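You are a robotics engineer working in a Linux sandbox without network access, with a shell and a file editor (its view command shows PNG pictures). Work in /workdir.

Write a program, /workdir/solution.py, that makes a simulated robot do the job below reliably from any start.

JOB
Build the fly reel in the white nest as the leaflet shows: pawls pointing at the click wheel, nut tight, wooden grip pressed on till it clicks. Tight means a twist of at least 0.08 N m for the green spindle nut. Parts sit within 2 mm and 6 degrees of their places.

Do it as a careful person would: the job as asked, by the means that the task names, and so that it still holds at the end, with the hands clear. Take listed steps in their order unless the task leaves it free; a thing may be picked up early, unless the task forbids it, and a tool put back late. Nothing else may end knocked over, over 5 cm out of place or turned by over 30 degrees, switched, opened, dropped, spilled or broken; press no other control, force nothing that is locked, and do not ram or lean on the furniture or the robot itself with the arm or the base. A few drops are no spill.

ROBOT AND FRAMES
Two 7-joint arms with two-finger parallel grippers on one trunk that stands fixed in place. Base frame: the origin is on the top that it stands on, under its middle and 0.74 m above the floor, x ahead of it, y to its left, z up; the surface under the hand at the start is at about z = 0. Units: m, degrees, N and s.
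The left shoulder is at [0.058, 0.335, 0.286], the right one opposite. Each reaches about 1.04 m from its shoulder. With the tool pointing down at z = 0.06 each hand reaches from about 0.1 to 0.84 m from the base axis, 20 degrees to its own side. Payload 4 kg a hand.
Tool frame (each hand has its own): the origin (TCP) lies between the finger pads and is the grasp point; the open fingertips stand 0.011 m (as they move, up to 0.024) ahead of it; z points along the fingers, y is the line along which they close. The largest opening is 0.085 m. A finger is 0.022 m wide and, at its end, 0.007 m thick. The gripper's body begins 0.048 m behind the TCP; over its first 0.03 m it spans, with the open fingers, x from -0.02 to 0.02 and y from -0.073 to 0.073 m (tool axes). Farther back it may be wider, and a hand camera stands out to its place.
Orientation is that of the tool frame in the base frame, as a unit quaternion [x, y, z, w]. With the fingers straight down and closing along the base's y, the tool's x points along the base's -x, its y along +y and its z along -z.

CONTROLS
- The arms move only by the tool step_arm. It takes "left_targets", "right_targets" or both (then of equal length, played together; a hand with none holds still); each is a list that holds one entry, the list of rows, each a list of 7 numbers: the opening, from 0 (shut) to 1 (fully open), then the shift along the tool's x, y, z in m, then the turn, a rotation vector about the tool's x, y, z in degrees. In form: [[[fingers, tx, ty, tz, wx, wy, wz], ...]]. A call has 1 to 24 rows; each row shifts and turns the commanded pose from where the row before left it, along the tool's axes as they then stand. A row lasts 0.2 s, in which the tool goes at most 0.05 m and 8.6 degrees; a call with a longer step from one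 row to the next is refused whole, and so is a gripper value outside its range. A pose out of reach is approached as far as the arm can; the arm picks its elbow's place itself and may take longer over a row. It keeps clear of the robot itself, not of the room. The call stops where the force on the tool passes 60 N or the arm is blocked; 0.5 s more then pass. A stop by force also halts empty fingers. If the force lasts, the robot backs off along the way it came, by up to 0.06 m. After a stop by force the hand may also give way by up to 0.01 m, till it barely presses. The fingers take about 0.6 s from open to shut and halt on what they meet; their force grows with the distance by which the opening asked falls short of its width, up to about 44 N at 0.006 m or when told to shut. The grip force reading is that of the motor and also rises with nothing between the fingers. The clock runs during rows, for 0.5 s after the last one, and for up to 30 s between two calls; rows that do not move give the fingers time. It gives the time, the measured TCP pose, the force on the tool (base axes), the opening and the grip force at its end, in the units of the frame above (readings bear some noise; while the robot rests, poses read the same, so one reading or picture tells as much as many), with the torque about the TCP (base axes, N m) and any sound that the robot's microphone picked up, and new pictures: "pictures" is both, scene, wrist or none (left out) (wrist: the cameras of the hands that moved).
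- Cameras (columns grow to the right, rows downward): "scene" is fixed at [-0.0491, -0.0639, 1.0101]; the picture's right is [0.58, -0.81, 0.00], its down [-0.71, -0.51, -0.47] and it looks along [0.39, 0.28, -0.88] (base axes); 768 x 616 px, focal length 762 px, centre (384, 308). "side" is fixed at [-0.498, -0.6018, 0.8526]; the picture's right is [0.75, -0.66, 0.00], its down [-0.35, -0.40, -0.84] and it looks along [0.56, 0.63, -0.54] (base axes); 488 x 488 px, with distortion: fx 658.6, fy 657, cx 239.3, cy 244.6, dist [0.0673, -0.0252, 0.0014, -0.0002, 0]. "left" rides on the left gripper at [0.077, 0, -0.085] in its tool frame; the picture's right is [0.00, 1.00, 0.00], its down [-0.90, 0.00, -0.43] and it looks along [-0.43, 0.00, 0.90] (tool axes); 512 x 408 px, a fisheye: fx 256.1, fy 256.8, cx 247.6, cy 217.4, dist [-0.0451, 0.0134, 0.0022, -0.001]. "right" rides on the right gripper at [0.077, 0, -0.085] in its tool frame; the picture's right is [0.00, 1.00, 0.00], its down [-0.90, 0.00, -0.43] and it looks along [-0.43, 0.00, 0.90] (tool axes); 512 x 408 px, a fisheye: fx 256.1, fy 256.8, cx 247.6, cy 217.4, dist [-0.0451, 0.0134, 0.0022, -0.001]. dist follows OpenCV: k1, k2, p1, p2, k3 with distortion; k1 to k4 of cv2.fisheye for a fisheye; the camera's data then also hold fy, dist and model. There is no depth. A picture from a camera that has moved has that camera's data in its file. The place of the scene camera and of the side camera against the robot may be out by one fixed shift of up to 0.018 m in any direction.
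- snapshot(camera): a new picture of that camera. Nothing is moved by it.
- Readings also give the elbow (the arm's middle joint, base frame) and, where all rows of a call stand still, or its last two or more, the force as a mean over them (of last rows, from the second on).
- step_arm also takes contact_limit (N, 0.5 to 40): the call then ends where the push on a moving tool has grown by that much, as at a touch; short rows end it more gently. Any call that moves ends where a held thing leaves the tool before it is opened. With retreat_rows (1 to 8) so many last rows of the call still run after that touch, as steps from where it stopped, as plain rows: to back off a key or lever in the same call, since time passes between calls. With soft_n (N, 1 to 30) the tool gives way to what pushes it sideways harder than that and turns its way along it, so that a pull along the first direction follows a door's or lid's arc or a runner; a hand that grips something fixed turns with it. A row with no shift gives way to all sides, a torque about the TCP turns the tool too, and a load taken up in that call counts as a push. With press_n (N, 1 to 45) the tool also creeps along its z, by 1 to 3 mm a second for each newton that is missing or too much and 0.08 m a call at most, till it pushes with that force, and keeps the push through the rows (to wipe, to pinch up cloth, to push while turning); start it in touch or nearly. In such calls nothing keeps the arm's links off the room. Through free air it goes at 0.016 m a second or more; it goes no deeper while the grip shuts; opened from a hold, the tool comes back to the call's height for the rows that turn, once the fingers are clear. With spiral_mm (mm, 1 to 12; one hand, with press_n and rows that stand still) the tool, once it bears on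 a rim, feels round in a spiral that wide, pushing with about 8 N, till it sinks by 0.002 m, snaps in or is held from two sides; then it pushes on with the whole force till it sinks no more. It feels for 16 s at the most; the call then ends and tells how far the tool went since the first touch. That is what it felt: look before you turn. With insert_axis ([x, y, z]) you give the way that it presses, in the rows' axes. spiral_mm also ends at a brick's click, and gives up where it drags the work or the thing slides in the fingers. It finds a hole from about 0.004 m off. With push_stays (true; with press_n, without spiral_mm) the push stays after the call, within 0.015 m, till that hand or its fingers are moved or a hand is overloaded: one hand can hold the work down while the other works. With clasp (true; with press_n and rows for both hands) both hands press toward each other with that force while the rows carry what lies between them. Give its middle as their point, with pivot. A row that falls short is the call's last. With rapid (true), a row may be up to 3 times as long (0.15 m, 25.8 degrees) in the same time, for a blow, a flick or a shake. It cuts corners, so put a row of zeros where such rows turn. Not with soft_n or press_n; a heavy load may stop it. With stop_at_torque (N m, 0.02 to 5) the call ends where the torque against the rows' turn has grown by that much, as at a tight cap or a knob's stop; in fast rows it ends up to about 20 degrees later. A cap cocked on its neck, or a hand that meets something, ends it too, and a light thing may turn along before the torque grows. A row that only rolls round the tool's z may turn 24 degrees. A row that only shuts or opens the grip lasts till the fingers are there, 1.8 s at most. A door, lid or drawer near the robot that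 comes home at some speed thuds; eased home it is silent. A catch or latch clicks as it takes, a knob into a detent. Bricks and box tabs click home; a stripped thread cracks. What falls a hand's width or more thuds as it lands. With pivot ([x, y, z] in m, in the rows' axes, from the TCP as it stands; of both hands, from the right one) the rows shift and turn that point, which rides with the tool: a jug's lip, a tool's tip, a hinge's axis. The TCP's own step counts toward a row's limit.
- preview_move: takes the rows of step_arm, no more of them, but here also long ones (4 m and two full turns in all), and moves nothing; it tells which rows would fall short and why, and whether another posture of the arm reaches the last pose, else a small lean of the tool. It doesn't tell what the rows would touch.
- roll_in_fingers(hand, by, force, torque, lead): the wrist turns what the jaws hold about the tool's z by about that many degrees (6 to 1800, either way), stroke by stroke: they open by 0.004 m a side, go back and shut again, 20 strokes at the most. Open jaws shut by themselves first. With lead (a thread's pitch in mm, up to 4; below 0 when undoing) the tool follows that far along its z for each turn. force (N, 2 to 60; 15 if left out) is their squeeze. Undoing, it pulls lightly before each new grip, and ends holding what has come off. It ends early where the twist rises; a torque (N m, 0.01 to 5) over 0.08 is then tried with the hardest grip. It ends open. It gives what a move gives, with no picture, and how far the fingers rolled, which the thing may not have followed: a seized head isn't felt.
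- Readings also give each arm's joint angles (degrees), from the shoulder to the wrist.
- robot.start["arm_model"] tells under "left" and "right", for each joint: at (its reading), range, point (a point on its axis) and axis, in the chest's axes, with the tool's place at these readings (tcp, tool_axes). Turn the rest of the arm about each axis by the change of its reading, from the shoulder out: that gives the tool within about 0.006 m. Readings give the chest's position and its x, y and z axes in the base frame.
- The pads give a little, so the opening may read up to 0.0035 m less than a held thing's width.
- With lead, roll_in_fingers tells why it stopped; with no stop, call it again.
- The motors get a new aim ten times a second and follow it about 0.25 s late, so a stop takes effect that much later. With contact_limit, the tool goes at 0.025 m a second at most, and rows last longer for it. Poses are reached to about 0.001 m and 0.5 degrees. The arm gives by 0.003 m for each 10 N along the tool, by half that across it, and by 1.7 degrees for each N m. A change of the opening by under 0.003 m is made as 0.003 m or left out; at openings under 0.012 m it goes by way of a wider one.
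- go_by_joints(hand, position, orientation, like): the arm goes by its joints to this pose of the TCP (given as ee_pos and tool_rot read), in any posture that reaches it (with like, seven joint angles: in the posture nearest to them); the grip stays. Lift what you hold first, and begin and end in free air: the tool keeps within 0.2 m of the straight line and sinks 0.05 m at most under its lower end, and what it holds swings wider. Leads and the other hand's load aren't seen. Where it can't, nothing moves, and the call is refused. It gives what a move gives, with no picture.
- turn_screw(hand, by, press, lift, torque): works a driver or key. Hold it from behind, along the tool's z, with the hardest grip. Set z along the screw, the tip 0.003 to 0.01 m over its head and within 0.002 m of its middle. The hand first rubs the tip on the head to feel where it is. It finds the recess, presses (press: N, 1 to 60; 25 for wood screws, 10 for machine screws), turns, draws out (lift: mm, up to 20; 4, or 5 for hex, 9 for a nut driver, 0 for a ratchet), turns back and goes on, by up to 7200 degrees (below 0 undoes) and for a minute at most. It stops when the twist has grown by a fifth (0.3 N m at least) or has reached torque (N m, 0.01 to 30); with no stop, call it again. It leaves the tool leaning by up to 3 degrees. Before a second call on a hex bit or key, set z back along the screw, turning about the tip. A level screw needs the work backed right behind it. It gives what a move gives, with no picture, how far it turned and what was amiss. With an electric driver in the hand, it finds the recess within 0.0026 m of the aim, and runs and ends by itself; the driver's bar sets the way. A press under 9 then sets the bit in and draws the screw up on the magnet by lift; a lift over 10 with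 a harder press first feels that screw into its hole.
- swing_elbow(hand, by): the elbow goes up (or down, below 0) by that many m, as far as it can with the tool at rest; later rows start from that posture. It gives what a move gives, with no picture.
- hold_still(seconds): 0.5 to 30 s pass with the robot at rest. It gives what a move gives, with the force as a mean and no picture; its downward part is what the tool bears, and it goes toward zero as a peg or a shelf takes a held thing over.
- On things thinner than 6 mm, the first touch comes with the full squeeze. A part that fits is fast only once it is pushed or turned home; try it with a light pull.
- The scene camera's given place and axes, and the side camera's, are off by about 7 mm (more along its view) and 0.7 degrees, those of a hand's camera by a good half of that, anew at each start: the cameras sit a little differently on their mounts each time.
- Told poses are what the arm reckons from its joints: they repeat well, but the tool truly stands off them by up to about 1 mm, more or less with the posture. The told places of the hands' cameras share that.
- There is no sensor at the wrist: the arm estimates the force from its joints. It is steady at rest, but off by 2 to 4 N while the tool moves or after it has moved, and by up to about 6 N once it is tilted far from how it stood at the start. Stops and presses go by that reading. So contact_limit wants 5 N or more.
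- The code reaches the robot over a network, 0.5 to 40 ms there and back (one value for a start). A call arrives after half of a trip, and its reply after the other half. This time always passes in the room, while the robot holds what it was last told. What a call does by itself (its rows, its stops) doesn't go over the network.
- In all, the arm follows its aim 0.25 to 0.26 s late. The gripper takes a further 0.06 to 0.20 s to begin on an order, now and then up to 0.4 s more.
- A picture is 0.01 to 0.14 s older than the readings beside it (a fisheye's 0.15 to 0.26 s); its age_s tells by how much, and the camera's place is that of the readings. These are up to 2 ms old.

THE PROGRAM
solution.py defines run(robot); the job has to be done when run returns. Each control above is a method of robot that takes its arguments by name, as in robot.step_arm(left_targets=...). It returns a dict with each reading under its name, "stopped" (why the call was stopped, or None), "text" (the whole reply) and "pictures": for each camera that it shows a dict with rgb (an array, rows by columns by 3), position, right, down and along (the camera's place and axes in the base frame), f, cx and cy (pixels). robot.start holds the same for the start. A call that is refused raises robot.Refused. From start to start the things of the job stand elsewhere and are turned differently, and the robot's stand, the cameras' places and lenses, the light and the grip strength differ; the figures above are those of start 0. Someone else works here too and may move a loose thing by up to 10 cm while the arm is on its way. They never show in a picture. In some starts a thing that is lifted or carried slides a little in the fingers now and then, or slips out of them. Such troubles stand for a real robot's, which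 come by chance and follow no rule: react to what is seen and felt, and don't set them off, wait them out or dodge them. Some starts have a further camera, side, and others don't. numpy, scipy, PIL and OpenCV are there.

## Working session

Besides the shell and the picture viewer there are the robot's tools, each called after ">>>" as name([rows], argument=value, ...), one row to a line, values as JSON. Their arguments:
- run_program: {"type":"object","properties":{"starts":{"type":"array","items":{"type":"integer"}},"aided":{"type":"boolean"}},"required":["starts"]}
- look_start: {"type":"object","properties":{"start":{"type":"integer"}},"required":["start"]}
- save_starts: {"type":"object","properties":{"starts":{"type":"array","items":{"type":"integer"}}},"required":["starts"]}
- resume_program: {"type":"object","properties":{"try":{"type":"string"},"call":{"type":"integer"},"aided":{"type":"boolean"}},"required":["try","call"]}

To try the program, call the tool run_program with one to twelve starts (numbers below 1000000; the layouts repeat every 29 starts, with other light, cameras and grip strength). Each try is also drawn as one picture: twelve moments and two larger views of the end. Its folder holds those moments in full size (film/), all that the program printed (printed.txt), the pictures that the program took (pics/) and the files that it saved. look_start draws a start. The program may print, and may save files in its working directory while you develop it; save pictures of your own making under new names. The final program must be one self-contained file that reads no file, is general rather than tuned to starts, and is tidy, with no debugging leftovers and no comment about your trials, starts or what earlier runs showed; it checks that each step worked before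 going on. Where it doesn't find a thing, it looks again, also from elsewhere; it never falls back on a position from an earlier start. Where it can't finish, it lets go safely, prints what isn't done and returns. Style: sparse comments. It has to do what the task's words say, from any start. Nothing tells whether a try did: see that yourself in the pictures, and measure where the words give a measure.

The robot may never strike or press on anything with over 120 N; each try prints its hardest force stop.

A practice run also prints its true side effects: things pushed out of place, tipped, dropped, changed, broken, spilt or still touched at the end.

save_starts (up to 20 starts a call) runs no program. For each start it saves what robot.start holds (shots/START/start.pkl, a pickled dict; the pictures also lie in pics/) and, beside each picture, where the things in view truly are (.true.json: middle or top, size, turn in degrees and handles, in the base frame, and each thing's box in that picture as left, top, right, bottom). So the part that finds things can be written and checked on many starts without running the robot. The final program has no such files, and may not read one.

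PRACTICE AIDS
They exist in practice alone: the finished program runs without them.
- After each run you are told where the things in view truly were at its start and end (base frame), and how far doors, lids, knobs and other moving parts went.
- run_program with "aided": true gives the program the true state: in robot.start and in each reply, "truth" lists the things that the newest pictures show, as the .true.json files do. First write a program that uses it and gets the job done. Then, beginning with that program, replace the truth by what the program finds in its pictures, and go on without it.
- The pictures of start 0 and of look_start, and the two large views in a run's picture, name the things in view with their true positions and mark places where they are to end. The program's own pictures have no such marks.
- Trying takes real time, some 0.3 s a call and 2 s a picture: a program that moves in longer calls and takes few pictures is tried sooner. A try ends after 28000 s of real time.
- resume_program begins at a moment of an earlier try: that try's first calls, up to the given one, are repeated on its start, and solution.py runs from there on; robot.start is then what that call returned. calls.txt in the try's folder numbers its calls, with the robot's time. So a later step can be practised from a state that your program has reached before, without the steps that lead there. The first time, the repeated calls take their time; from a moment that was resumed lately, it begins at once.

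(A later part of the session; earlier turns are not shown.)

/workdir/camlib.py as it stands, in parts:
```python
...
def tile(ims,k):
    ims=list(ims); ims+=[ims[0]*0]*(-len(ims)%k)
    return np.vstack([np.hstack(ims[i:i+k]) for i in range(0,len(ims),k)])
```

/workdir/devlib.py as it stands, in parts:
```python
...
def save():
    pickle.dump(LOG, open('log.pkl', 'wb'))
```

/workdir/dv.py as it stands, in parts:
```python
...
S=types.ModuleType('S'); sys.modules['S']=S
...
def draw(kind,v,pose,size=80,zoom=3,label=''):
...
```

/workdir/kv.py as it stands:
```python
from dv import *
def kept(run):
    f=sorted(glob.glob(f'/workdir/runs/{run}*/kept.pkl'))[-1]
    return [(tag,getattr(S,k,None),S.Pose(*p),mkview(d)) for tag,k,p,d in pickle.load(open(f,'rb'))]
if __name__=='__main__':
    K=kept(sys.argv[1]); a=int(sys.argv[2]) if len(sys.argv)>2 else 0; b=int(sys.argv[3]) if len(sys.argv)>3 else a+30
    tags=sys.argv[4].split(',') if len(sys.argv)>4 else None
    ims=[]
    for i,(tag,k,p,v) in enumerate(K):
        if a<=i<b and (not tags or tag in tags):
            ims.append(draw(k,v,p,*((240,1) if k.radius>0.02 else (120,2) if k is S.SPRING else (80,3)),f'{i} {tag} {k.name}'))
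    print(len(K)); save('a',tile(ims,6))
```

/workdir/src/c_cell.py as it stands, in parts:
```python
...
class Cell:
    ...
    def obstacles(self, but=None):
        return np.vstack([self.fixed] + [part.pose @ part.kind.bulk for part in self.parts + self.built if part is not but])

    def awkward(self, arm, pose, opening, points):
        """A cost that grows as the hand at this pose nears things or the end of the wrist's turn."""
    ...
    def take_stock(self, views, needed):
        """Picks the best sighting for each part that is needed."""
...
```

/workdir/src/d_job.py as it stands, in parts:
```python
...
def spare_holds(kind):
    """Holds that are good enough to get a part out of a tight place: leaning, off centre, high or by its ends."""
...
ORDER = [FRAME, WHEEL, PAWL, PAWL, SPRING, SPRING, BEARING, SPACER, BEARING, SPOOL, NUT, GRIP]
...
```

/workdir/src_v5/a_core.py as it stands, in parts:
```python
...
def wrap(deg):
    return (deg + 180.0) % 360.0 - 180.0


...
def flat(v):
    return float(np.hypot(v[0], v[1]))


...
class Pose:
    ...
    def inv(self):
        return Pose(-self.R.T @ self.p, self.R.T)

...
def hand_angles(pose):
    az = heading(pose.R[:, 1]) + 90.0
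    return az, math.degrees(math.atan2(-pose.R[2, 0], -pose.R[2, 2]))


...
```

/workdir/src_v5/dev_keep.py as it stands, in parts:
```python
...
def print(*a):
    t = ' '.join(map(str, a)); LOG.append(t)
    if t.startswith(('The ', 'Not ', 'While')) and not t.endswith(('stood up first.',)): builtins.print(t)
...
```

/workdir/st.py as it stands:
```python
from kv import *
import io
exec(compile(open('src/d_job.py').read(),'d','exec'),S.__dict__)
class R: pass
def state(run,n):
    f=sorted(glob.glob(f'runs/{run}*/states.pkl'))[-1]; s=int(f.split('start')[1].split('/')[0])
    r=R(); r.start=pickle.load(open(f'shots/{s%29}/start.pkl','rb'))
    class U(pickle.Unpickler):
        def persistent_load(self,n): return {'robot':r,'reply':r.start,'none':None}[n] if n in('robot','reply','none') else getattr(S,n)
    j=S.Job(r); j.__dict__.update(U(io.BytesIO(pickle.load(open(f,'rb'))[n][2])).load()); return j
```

```bash
cd /workdir; for s in 65 67 70; do echo "#### $s"; grep -v "^    push" runs/047_start$s/log.txt | cut -c1-330 | sed -n '/pawl call/,$p' | grep -v verdict; done
```

```text
#### 65
== state 3 pawl call 94
plan pawl right [-0. 15.] [-30.  15.] [ 2.15  1.92 27.52] 16 2.7 [ 38.  62. -59.  69.  52.  75.  26.]
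  seen [ 0.09 -0.08] 2.4 0.56
  seen [-0.09 -0.4 ] 4.2 0.31
  down [-0.69  0.25  0.08] False [-1.3  1.3  0. ]
  closed 0.0161 0.16 [0.1  1.2  0.07] -0.0
  carried 0.0161 0.31 [ 0.14 -0.02 -0.  ] 0.0
  lowered [0.08 0.23 3.05] False [-1.  -0.1  5.4] 
  seen [-0.4   0.23] 0.8 0.57
The pawl once more: it had to be moved first.
== state 4 pawl call 108
plan pawl right [59. -0.] [90. -0.] [ 0.   0.  28.2] 12 3.2 [ 24.  49. -37.  92.  16.  49. -92.]
  seen [-0.17  0.53] 2.7 0.73
  seen [ 0.46 -0.24] -1.2 0.46
  down [ 0.02 -0.49 -0.1 ] False [-0.1  0.   0.6]
  closed 0.0119 0.18 [-0.07  0.25 -0.56] -0.0
  carried 0.0119 0.18 [0.04 0.34 0.  ] -0.0
  base [ 0.   -1.09] -0.36 0.23
  lowered [-0.34  0.39 -0.46] False [-0.1  0.6  0.7] 
  base [-0.91 -0.23] 0.26 0.27
  placed [0.77 0.29] 2.7 0.75
  touched [ 0.4  -0.73 -2.17] False [-0.6  0.7  1.6]
  base [-0.67 -0.73] 0.91 0.29
  placed [0.44 0.41] -5.6 0.76
  touched [ 1.01 -0.34 -1.58] False [1.7 0.7 2.6]
  base [ 0.32 -1.07] 0.59 0.31
  placed [0.41 0.49] -0.2 0.78
== state 5 pawl call 130
plan pawl left [192.  -0.] [257.  -0.] [ 0.   0.  28.2] 12 9.7 [ 33.  28. -30.  65.  14.  90. -55.]
  seen [ 0.74 -0.42] 1.8 0.65
  seen [-0.51 -0.13] -0.7 0.43
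  down [ 0.61 -1.35 -0.1 ] False [-0.4 -3.3  1.2]
  closed 0.0119 0.18 [-0.22  0.79  0.18] 0.0
  carried 0.0119 0.2 [ 0.26 -0.29 -0.  ] -0.0
  base [0.23 0.51] 0.24 0.24
  lowered [-0.42 -0.11  0.18] False [-3.6 -1.9  0.4] 
  base [-0.09  0.84] -0.44 0.29
  placed [ 0.58 -0.03] 4.7 0.74
  touched [-0.09 -0.45 -1.1 ] False [-0.5 -0.1  2.1]
  base [2.   0.78] -1.86 0.3
  placed [ 3.72 -2.82] -3.0 0.63
The pawl once more: it is not on its pin.
== state 6 pawl call 153
stock 9 / 9 [('spoo', 401, -42, 0, 0.86), ('nut', 449, 206, 0, 0.57), ('bear', 230, 218, 0, 0.96), ('bear', 137, 298, 0, 0.92), ('grip', 275, 86, 0, 0.54), ('spac', 181, 248, 0, 0.77), ('pawl', 334, 172, 10, 0.79), ('spri', 199, 1, 0, 0.66), ('spri', 454, 161, 0, 0.66)]
plan pawl right [-77.  30.] [-45.  30.] [-4.   -1.07 27.76] 12 5.6 [ 41.  56. -50.  46.  39.  90. 106.]
  seen [-1.32  5.58] -6.0 0.66
The pawl once more: it lay elsewhere.
== state 7 pawl call 174
plan pawl right [ 82. -30.] [ 60. -30.] [-4.15  1.19 27.76] 14 5.0 [  30.   43.  -29.  100.  -13.   24. -114.]
  seen [ 1.37 -5.71] 6.3 0.74
The pawl once more: it lay elsewhere.
== state 8 pawl call 178
plan pawl right [-77.  30.] [-45.  30.] [-4.   -1.07 27.76] 12 5.5 [ 26.  45. -44. 107.  60.  17. -26.]
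  seen [-1.33  5.04] -7.7 0.68
The pawl once more: it lay elsewhere.
== state 9 pawl call 182
plan pawl right [ 80. -30.] [ 60. -30.] [-4.15  1.19 27.76] 14 5.2 [  29.   43.  -29.  101.  -12.   22. -115.]
  seen [ 1.65 -5.66] 10.5 0.72
The pawl once more: it lay elsewhere.
== state 10 pawl call 186
plan pawl right [-76.  30.] [-45.  30.] [-4.   -1.07 27.76] 12 5.3 [ 27.  44. -43. 108.  62.  17. -30.]
  seen [-1.6   5.82] -9.1 0.67
The pawl once more: it lay elsewhere.
== state 11 pawl call 190
plan pawl right [ 80. -30.] [ 60. -30.] [-4.15  1.19 27.76] 14 5.0 [  29.   43.  -30.  100.  -12.   24. -114.]
  seen [ 2.1  -5.93] 11.4 0.71
The pawl once more: it lay elsewhere.
== state 12 pawl call 194
plan pawl right [-75.  30.] [-45.  30.] [-4.   -1.07 27.76] 12 5.3 [ 27.  44. -43. 108.  64.  17. -32.]
  seen [-1.71  5.89] -9.5 0.7
The pawl once more: it lay elsewhere.
== state 13 pawl call 198
plan pawl right [ 80. -30.] [ 60. -30.] [-4.15  1.19 27.76] 14 5.0 [  28.   44.  -31.  100.  -10.   24. -115.]
  seen [ 1.78 -5.86] 7.8 0.72
The pawl once more: it lay elsewhere.
== state 14 pawl call 202
plan pawl right [-77.  30.] [-45.  30.] [-4.   -1.07 27.76] 12 5.3 [ 26.  45. -44. 108.  66.  18. -34.]
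The pawl once more: it was not where it had been seen.
== state 15 pawl call 206
stock 9 / 9 [('spoo', 401, -41, 0, 0.87), ('nut', 450, 206, 0, 0.53), ('bear', 231, 218, 0, 0.95), ('bear', 135, 302, 0, 0.88), ('grip', 276, 86, 0, 0.55), ('spac', 181, 248, 0, 0.74), ('pawl', 334, 171, 10, 0.73), ('spri', 199, 0, 0, 0.64), ('spri', 454, 161, 0, 0.62)]
plan pawl left [-80.  30.] [255.  30.] [-4.   -1.07 27.76] 12 5.3 [  49.   13.   59.  119.    4.   67. -132.]
  seen [-1.24  6.09] -15.3 0.68
The pawl once more: it lay elsewhere.
== state 16 pawl call 229
Not done: the pawl lies out of reach. Still to fit: pawl, spring, spring, bearing, spacer, bearing, spool, nut, grip
#### 67
== state 2 pawl call 72
plan pawl left [-21.  -0.] [83. -0.] [ 0.   0.  28.2] 12 3.3 [ 82.  36.  54. 117. -40.  48. -87.]
  seen [0.07 0.87] 0.0 0.65
  seen [-0.1  -0.08] 0.7 0.49
  down [-0.17 -0.09 -0.7 ] False [-0.8 -1.3  1.1]
  closed 0.012 0.2 [-0.5  -0.    0.51] -0.1
  carried 0.012 0.21 [0.1  0.15 0.  ] 0.0
  base [-0.07 -1.2 ] -0.14 0.24
  lowered [ 0.16 -0.1  -0.99] False [-0.8 -1.   1.3] 
  base [-0.24 -0.24] 0.16 0.27
  placed [0.54 0.33] -0.1 0.77
== state 3 pawl call 86
   unwound [-59.0, 27.3, 20.8, 63.9, -9.3, 90.5, -37.3]
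stock 9 / 9 [('spoo', 379, -100, 0, 0.86), ('nut', 203, 29, 0, 0.6), ('bear', 309, 324, 0, 0.98), ('bear', 147, 183, 0, 0.85), ('grip', 241, -190, 0, 0.75), ('spac', 109, 263, 0, 0.76), ('pawl', 241, -203, 0, 0.69), ('spri', 247, -136, 0, 0.65), ('spri', 445, 127, 0, 0.64)]
plan pawl left [268.  -0.] [-90.  -0.] [ 0.   0.  28.2] 12 4.3 [ 24.  33. -50.  64.  25.  93. -64.]
  seen [-2.07 -0.34] -1.8 0.66
The pawl once more: it was not where it had been seen.
== state 4 pawl call 112
   unwound [-59.6, 26.9, 19.7, 64.5, -8.9, 89.8, -37.6]
stock 8 / 9 [('spoo', 379, -100, 0, 0.87), ('nut', 202, 28, 0, 0.56), ('bear', 309, 324, 0, 0.98), ('bear', 147, 183, 0, 0.88), ('grip', 241, -190, 0, 0.72), ('spac', 109, 263, 0, 0.76), ('spri', 248, -136, 0, 0.66), ('spri', 445, 126, 0, 0.61)]
stock 9 / 9 [('spoo', 379, -99, 0, 0.89), ('nut', 202, 28, 0, 0.56), ('bear', 309, 324, 0, 0.98), ('bear', 147, 183, 0, 0.88), ('grip', 241, -190, 0, 0.72), ('spac', 109, 263, 0, 0.76), ('pawl', 242, -202, 0, 0.71), ('spri', 248, -136, 0, 0.66), ('spri', 445, 126, 0, 0.63)]
The pawl once more: it seemed to lie out of reach.
== state 5 pawl call 149
stock 8 / 9 [('spoo', 379, -100, 0, 0.88), ('nut', 202, 28, 0, 0.56), ('bear', 310, 324, 0, 0.98), ('bear', 148, 183, 0, 0.83), ('grip', 241, -191, 0, 0.74), ('spac', 109, 263, 0, 0.75), ('spri', 247, -136, 0, 0.65), ('spri', 445, 126, 0, 0.6)]
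stock 8 / 9 [('spoo', 379, -100, 0, 0.9), ('nut', 202, 28, 0, 0.56), ('bear', 310, 324, 0, 0.98), ('bear', 105, 261, 0, 0.88), ('grip', 241, -191, 0, 0.74), ('pawl', 242, -202, 0, 0.75), ('spri', 246, -137, 0, 0.66), ('spri', 445, 126, 0, 0.64)]
Not done: the pawl lies out of reach. Still to fit: pawl, spring, spring, bearing, spacer, bearing, spool, nut, grip
#### 70
== state 3 pawl call 79
plan pawl left [140.  -0.] [269.  -0.] [ 0.   0.  28.2] 12 4.8 [ 50.  23.  15. 124. -10.  34. -87.]
  seen [0.88 0.55] 1.5 0.72
  seen [-0.34  0.46] -0.7 0.49
  down [ 0.24 -0.69 -0.3 ] False [ 0.1 -0.5  2. ]
  closed 0.012 0.19 [-0.44  0.14  0.06] -0.1
  carried 0.012 0.28 [ 0.09  0.08 -0.  ] -0.0
  base [-1.57  0.81] -0.26 0.27
  lowered [ 0.19  0.   -0.34] False [0.5 0.1 1.8] 
  base [ 0.08 -0.08] 0.0 0.29
  placed [ 0.68 -0.09] 11.4 0.78
  touched [ 0.31 -0.23 -0.59] False [0.1 1.6 7.5]
  base [0.47 0.78] 0.0 0.32
  placed [ 0.73 -0.12] -3.1 0.78
  touched [-0.09 -0.61 -0.39] False [0.4 1.5 7.3]
  base [-0.14  0.61] 0.26 0.34
  placed [ 0.89 -0.08] -1.0 0.78
== state 4 pawl call 103
plan pawl left [217.  -0.] [89. -0.] [ 0.   0.  28.2] 12 3.6 [ 22.  28. -27. 122.  21.  35.  37.]
  seen [ 0.05 -0.63] 6.0 0.68
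  seen [ 0.04 -0.04] -1.1 0.48
  down [ 0.15  0.2  -0.8 ] False [0.5 1.3 1. ]
  closed 0.012 0.21 [-0.28  0.37  0.61] -0.1
  carried 0.012 0.2 [0.15 0.07 0.  ] -0.0
  base [ 0.46 -0.39] -0.34 0.24
  lowered [0.48 0.21 0.01] False [-0.4  0.9  1.3] 
  base [ 0.   -0.55] 0.25 0.27
  placed [0.45 0.33] 0.0 0.79
== state 5 spring call 116
plan spring left [-75.  -0.] [14. -0.] [ 0.   0.  28.7] 11 5.9 [  56.   24.   28.  127.  -20.   33. -102.]
  seen [-0.34 -0.23] 0.0 0.63
  seen [ 0.06 -0.04] 0.3 0.56
  down [ 0.17 -0.21 -0.4 ] False [0.2 0.5 2.2]
  closed 0.0108 0.47 [ 0.07 -0.34  0.5 ] -0.1
   SHORT [301.84  88.84  59.7 ] [14. -0.] [298.3  78.3 104.4] [14.  0.] [-0.2  0.6  0.5] [52.3, 23.3, 7.7, 122.1, -5.4, 34.8, -54.9] {'stopped': 'stopped in row 18 (left hand): the held thing left the tool; the commanded pose is now the measured one'}
The spring once more: it slipped out of the fingers.
== state 6 spring call 125
   unwound [-59.6, 27.3, 19.3, 63.8, -8.9, 90.4, -38.0]
stock 8 / 8 [('spoo', 411, -87, 0, 0.91), ('nut', 181, 92, 0, 0.66), ('bear', 240, 347, 0, 0.98), ('bear', 135, 120, 0, 0.72), ('grip', 237, 5, 0, 0.59), ('spac', 464, 137, 0, 0.66), ('spri', 288, 74, 6, 0.73), ('spri', 168, 48, 0, 0.69)]
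The spring once more: it seemed to lie out of reach.
== state 7 spring call 143
stock 8 / 8 [('spoo', 411, -87, 0, 0.9), ('nut', 181, 90, 0, 0.66), ('bear', 240, 347, 0, 0.98), ('bear', 136, 121, 0, 0.72), ('grip', 237, 6, 0, 0.6), ('spac', 463, 137, 0, 0.67), ('spri', 168, 49, 0, 0.69), ('spri', 288, 73, 6, 0.72)]
Not done: the spring lies out of reach. Still to fit: spring, spring, bearing, spacer, bearing, spool, nut, grip
```

```bash
cd /workdir && cat > t.py <<'E'
from st import *
j=state('047_start70',6)
K=kept('047_start70')
views=[v for tag,k,p,v in K if tag=='survey']
j.take_stock(views[-6:],S.ORDER[4:])
part=min((p for p in j.parts if p.kind.name=='spring'),key=lambda p:S.flat(p.pose.p-j.nest.p))
print([n for n,k in S.__dict__.items() if k is part.kind],part.pose.p,part.pose.yaw,(j.nest.inv()@part.pose).p)
pts=j.obstacles(part)
for arm in j.arms:
    print(sorted(round(h.cost+j.awkward(arm,part.pose@h.pose,h.width+0.012,pts),1) for h in S.spare_holds(part.kind))[:8])
ims=[draw(part.kind,v,part.pose,120,3) for v in views[-6:]]
j=state('047_start67',3)
K=kept('047_start67')
views=[v for tag,k,p,v in K if tag=='survey']
j.take_stock(views[:6],S.ORDER[3:])
part=[p for p in j.parts if p.kind.name=='grip'][0]
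print([n for n,k in S.__dict__.items() if k is part.kind],part.pose.p,part.pose.yaw,(j.nest.inv()@part.pose).p)
ims+=[draw(part.kind,v,part.pose,60,6) for v in views[:6]]
save('a',tile(ims,4))
E
python3 t.py; grep -m1 stock runs/047_start67/log.txt
```

```text
stock 8 / 8 [('spoo', 411, -87, 0, 0.9), ('nut', 181, 90, 0, 0.65), ('bear', 240, 347, 0, 0.98), ('bear', 136, 121, 0, 0.72), ('grip', 237, 6, 0, 0.6), ('spac', 463, 137, 0, 0.67), ('spri', 288, 74, 6, 0.71), ('spri', 168, 49, 0, 0.69)]
['SPRING'] [0.288  0.0735 0.006 ] -59.291687642724106 [-0.0379 -0.0459  0.006 ]
[np.float64(25.0), np.float64(25.1), np.float64(25.1), np.float64(25.8), np.float64(25.8), np.float64(25.9), np.float64(26.0), np.float64(26.0)]
[np.float64(25.0), np.float64(25.1), np.float64(25.1), np.float64(26.0), np.float64(26.1), np.float64(26.1), np.float64(26.4), np.float64(26.4)]
stock 9 / 9 [('spoo', 379, -100, 0, 0.86), ('nut', 203, 29, 0, 0.6), ('bear', 309, 324, 0, 0.98), ('bear', 147, 183, 0, 0.85), ('grip', 241, -190, 0, 0.75), ('spac', 109, 263, 0, 0.76), ('pawl', 241, -203, 0, 0.68), ('spri', 248, -136, 0, 0.65), ('spri', 445, 127, 0, 0.65)]
['GRIP'] [ 0.2407 -0.1901  0.    ] 0.0 [-0.0654 -0.2587  0.    ]
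stock 11 / 12 [('fram', 399, 253, 0, 0.47), ('spoo', 379, -100, 0, 0.88), ('clic', 104, 60, 0, 0.75), ('nut', 202, 28, 0, 0.55), ('bear', 310, 324, 0, 0.98), ('bear', 148, 184, 0, 0.85), ('grip', 241, -191, 0, 0.73), ('spac', 109, 263, 0, 0.76), ('pawl', 138, -73, 0, 0.61), ('spri', 248, -137, 0, 0.67), ('spri', 445, 125, 0, 0.62)]
```

View /workdir/v/a.png

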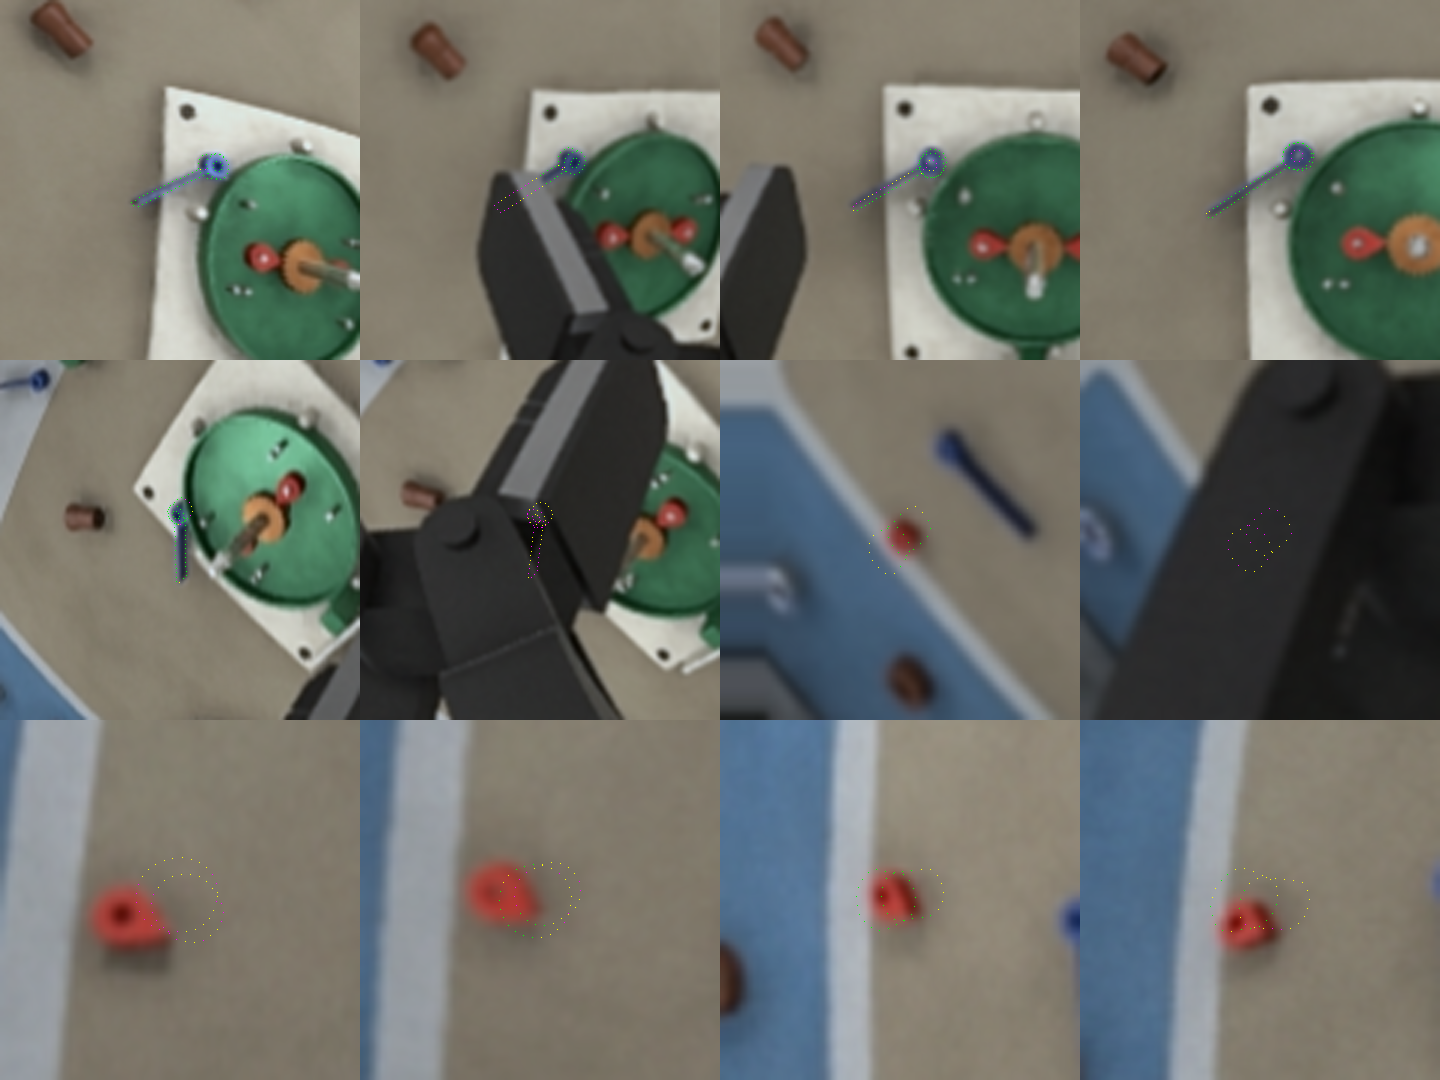

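```bash
cd /workdir && cat > t.py <<'E'
from kv import *
runs=[f.split('/')[1] for f in sorted(glob.glob('runs/0[34]*/kept.pkl')) if int(f[5:8])>=34]
for run in runs:
    try: K=kept(run)
    except Exception as e: continue
    row=None
    for i,(tag,k,p,v) in enumerate(K):
        if k is not S.PAWL or not v.truth: continue
        T=[t for t in v.truth if t['name']=='red pawl']
        if not T: continue
        t=min(T,key=lambda t:S.flat(np.array(t['centre'])-p.p)); y=t['yaw']+180
        az=S.hand_angles(v.hand)[0]
        if tag=='take': row={'i':i,'est-true':round(S.wrap(p.yaw-y),1),'y0':y}
        elif tag=='closed' and row: row['close']=round(S.wrap(y-row.pop('y0',0)),1); rel=y-az; row['side']=round(S.wrap(az-y))
        elif tag=='hover' and row: row['carry']=round(S.wrap(y-az-rel),1); rel=y-az
        elif tag=='placed' and row:
            F=[t for t in v.truth if t['name']=='fly reel frame'][0]
            row['release']=round(S.wrap(y-az-rel),1); row['final']=S.wrap(2*(y-F['yaw']))/2; print(run,row); row=None
E
python3 t.py
```

```text
037_start58 {'i': 13, 'est-true': -0.6, 'close': 0.0, 'side': 180, 'carry': -0.1, 'release': -0.5, 'final': -1.0}
037_start58 {'i': 20, 'est-true': -0.2, 'close': 1.0, 'side': 164, 'carry': -0.8, 'release': 0.5, 'final': 1.0}
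037_start59 {'i': 13, 'est-true': -0.4, 'close': 0.0, 'side': -165, 'carry': 0.6, 'release': -1.5, 'final': -1.0}
037_start59 {'i': 20, 'est-true': -0.8, 'close': 0.0, 'side': 179, 'carry': -0.3, 'release': 0.8, 'final': 1.0}
037_start60 {'i': 13, 'est-true': -0.2, 'close': 0.0, 'side': 180, 'carry': 0.4, 'release': 0.0, 'final': 1.0}
037_start60 {'i': 20, 'est-true': -0.7, 'close': 0.0, 'side': 179, 'carry': -0.1, 'release': -0.6, 'final': 0.0}
037_start61 {'i': 13, 'est-true': 0.1, 'close': 0.0, 'side': -180, 'carry': -0.4, 'release': 0.5, 'final': 0.0}
037_start62 {'i': 13, 'est-true': 0.6, 'close': 1.0, 'side': 180, 'carry': -0.1, 'release': -0.5, 'final': 0.0}
037_start63 {'i': 13, 'est-true': 0.3, 'close': 0.0, 'side': -179, 'carry': 0.8, 'release': -0.0, 'final': 0.0}
037_start63 {'i': 20, 'est-true': -0.7, 'close': 0.0, 'side': 179, 'carry': 0.3, 'release': -1.0, 'final': 0.0}
037_start64 {'i': 15, 'est-true': -0.3, 'close': 0.0, 'side': 165, 'carry': -0.4, 'release': 1.0, 'final': 1.0}
037_start64 {'i': 22, 'est-true': 0.8, 'close': 0.0, 'side': -179, 'carry': -0.8, 'release': 0.3, 'final': -1.0}
037_start65 {'i': 21, 'est-true': -1.1, 'close': 0.0, 'side': 179, 'carry': -0.2, 'release': -1.5, 'final': -2.0}
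037_start65 {'i': 40, 'est-true': 0.3, 'close': 0.0, 'side': -180, 'carry': 0.4, 'release': -0.0, 'final': -1.0}
044_start63 {'i': 24, 'est-true': 1.0, 'close': 0.0, 'side': -179, 'carry': 0.7, 'release': 1.3, 'final': 1.0}
044_start63 {'i': 32, 'est-true': -1.2, 'close': 0.0, 'side': 179, 'carry': 0.2, 'release': -0.0, 'final': 1.0}
045_start58 {'i': 13, 'est-true': 0.2, 'close': 0.0, 'side': -180, 'carry': -0.0, 'release': 5.0, 'final': 5.0}
045_start58 {'i': 33, 'est-true': 0.2, 'close': 0.0, 'side': -165, 'carry': -0.3, 'release': -0.2, 'final': -1.0}
045_start58 {'i': 40, 'est-true': 1.8, 'close': 1.0, 'side': 166, 'carry': 0.3, 'release': 1.0, 'final': 1.0}
045_start59 {'i': 13, 'est-true': -1.6, 'close': 0.0, 'side': -167, 'carry': 0.3, 'release': 0.9, 'final': 2.0}
045_start59 {'i': 22, 'est-true': -0.6, 'close': 0.0, 'side': 179, 'carry': -0.3, 'release': 1.0, 'final': 1.0}
045_start60 {'i': 13, 'est-true': 0.2, 'close': 0.0, 'side': -180, 'carry': 0.6, 'release': -0.5, 'final': 0.0}
045_start60 {'i': 20, 'est-true': -0.3, 'close': 0.0, 'side': 180, 'carry': -0.6, 'release': 0.5, 'final': 0.0}
045_start61 {'i': 18, 'est-true': 0.8, 'close': 0.0, 'side': -179, 'carry': 0.5, 'release': -0.5, 'final': -2.0}
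045_start61 {'i': 25, 'est-true': -0.3, 'close': 0.0, 'side': 180, 'carry': -0.1, 'release': -0.5, 'final': 0.0}
045_start62 {'i': 13, 'est-true': 0.6, 'close': 0.0, 'side': -179, 'carry': 0.1, 'release': -0.0, 'final': 0.0}
045_start62 {'i': 25, 'est-true': -0.4, 'close': -1.0, 'side': -179, 'carry': 0.2, 'release': 1.5, 'final': 0.0}
045_start63 {'i': 23, 'est-true': 0.2, 'close': 1.0, 'side': 179, 'carry': -0.3, 'release': -0.3, 'final': 1.0}
045_start63 {'i': 30, 'est-true': -0.5, 'close': -1.0, 'side': -179, 'carry': 0.5, 'release': 2.4, 'final': 2.0}
045_start64 {'i': 14, 'est-true': 0.6, 'close': 0.0, 'side': 166, 'carry': 0.5, 'release': 1.0, 'final': 1.0}
045_start64 {'i': 21, 'est-true': 1.0, 'close': 0.0, 'side': -179, 'carry': -0.3, 'release': -0.5, 'final': -1.0}
045_start65 {'i': 38, 'est-true': -0.0, 'close': 1.0, 'side': 179, 'carry': -0.5, 'release': -0.3, 'final': 0.0}
045_start65 {'i': 46, 'est-true': -1.3, 'close': -1.0, 'side': 164, 'carry': 0.8, 'release': 0.5, 'final': 1.0}
047_start65 {'i': 21, 'est-true': -0.3, 'close': 0.0, 'side': 180, 'carry': 0.6, 'release': 1.5, 'final': 2.0}
047_start65 {'i': 32, 'est-true': -1.3, 'close': 0.0, 'side': 164, 'carry': 0.4, 'release': 3.0, 'final': 5.0}
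047_start66 {'i': 18, 'est-true': -0.4, 'close': 1.0, 'side': 179, 'carry': -0.3, 'release': 0.0, 'final': 2.0}
047_start66 {'i': 27, 'est-true': 0.8, 'close': 0.0, 'side': -179, 'carry': 0.4, 'release': -0.5, 'final': 0.0}
047_start67 {'i': 13, 'est-true': 0.3, 'close': 0.0, 'side': -180, 'carry': -0.0, 'release': -0.0, 'final': -1.0}
047_start68 {'i': 13, 'est-true': 0.5, 'close': 0.0, 'side': -179, 'carry': -0.0, 'release': 0.9, 'final': 0.0}
047_start68 {'i': 20, 'est-true': 0.0, 'close': 0.0, 'side': 180, 'carry': 0.4, 'release': -1.5, 'final': -1.0}
047_start69 {'i': 13, 'est-true': -1.5, 'close': 0.0, 'side': 179, 'carry': 0.1, 'release': -0.5, 'final': 0.0}
047_start69 {'i': 20, 'est-true': 0.0, 'close': -1.0, 'side': -179, 'carry': 0.5, 'release': 1.0, 'final': 0.0}
047_start70 {'i': 18, 'est-true': 0.0, 'close': 0.0, 'side': -180, 'carry': -0.2, 'release': 10.0, 'final': 10.0}
047_start70 {'i': 29, 'est-true': 0.3, 'close': 0.0, 'side': -180, 'carry': 0.0, 'release': -0.6, 'final': -1.0}
047_start71 {'i': 13, 'est-true': -0.2, 'close': -1.0, 'side': -179, 'carry': 0.3, 'release': 0.5, 'final': 0.0}
047_start71 {'i': 25, 'est-true': -0.5, 'close': 0.0, 'side': 180, 'carry': 0.1, 'release': 0.0, 'final': 1.0}
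047_start72 {'i': 13, 'est-true': 0.8, 'close': 0.0, 'side': -179, 'carry': -0.2, 'release': 0.5, 'final': 0.0}
047_start72 {'i': 20, 'est-true': -0.0, 'close': 0.0, 'side': 180, 'carry': -0.7, 'release': 1.0, 'final': 0.0}
```

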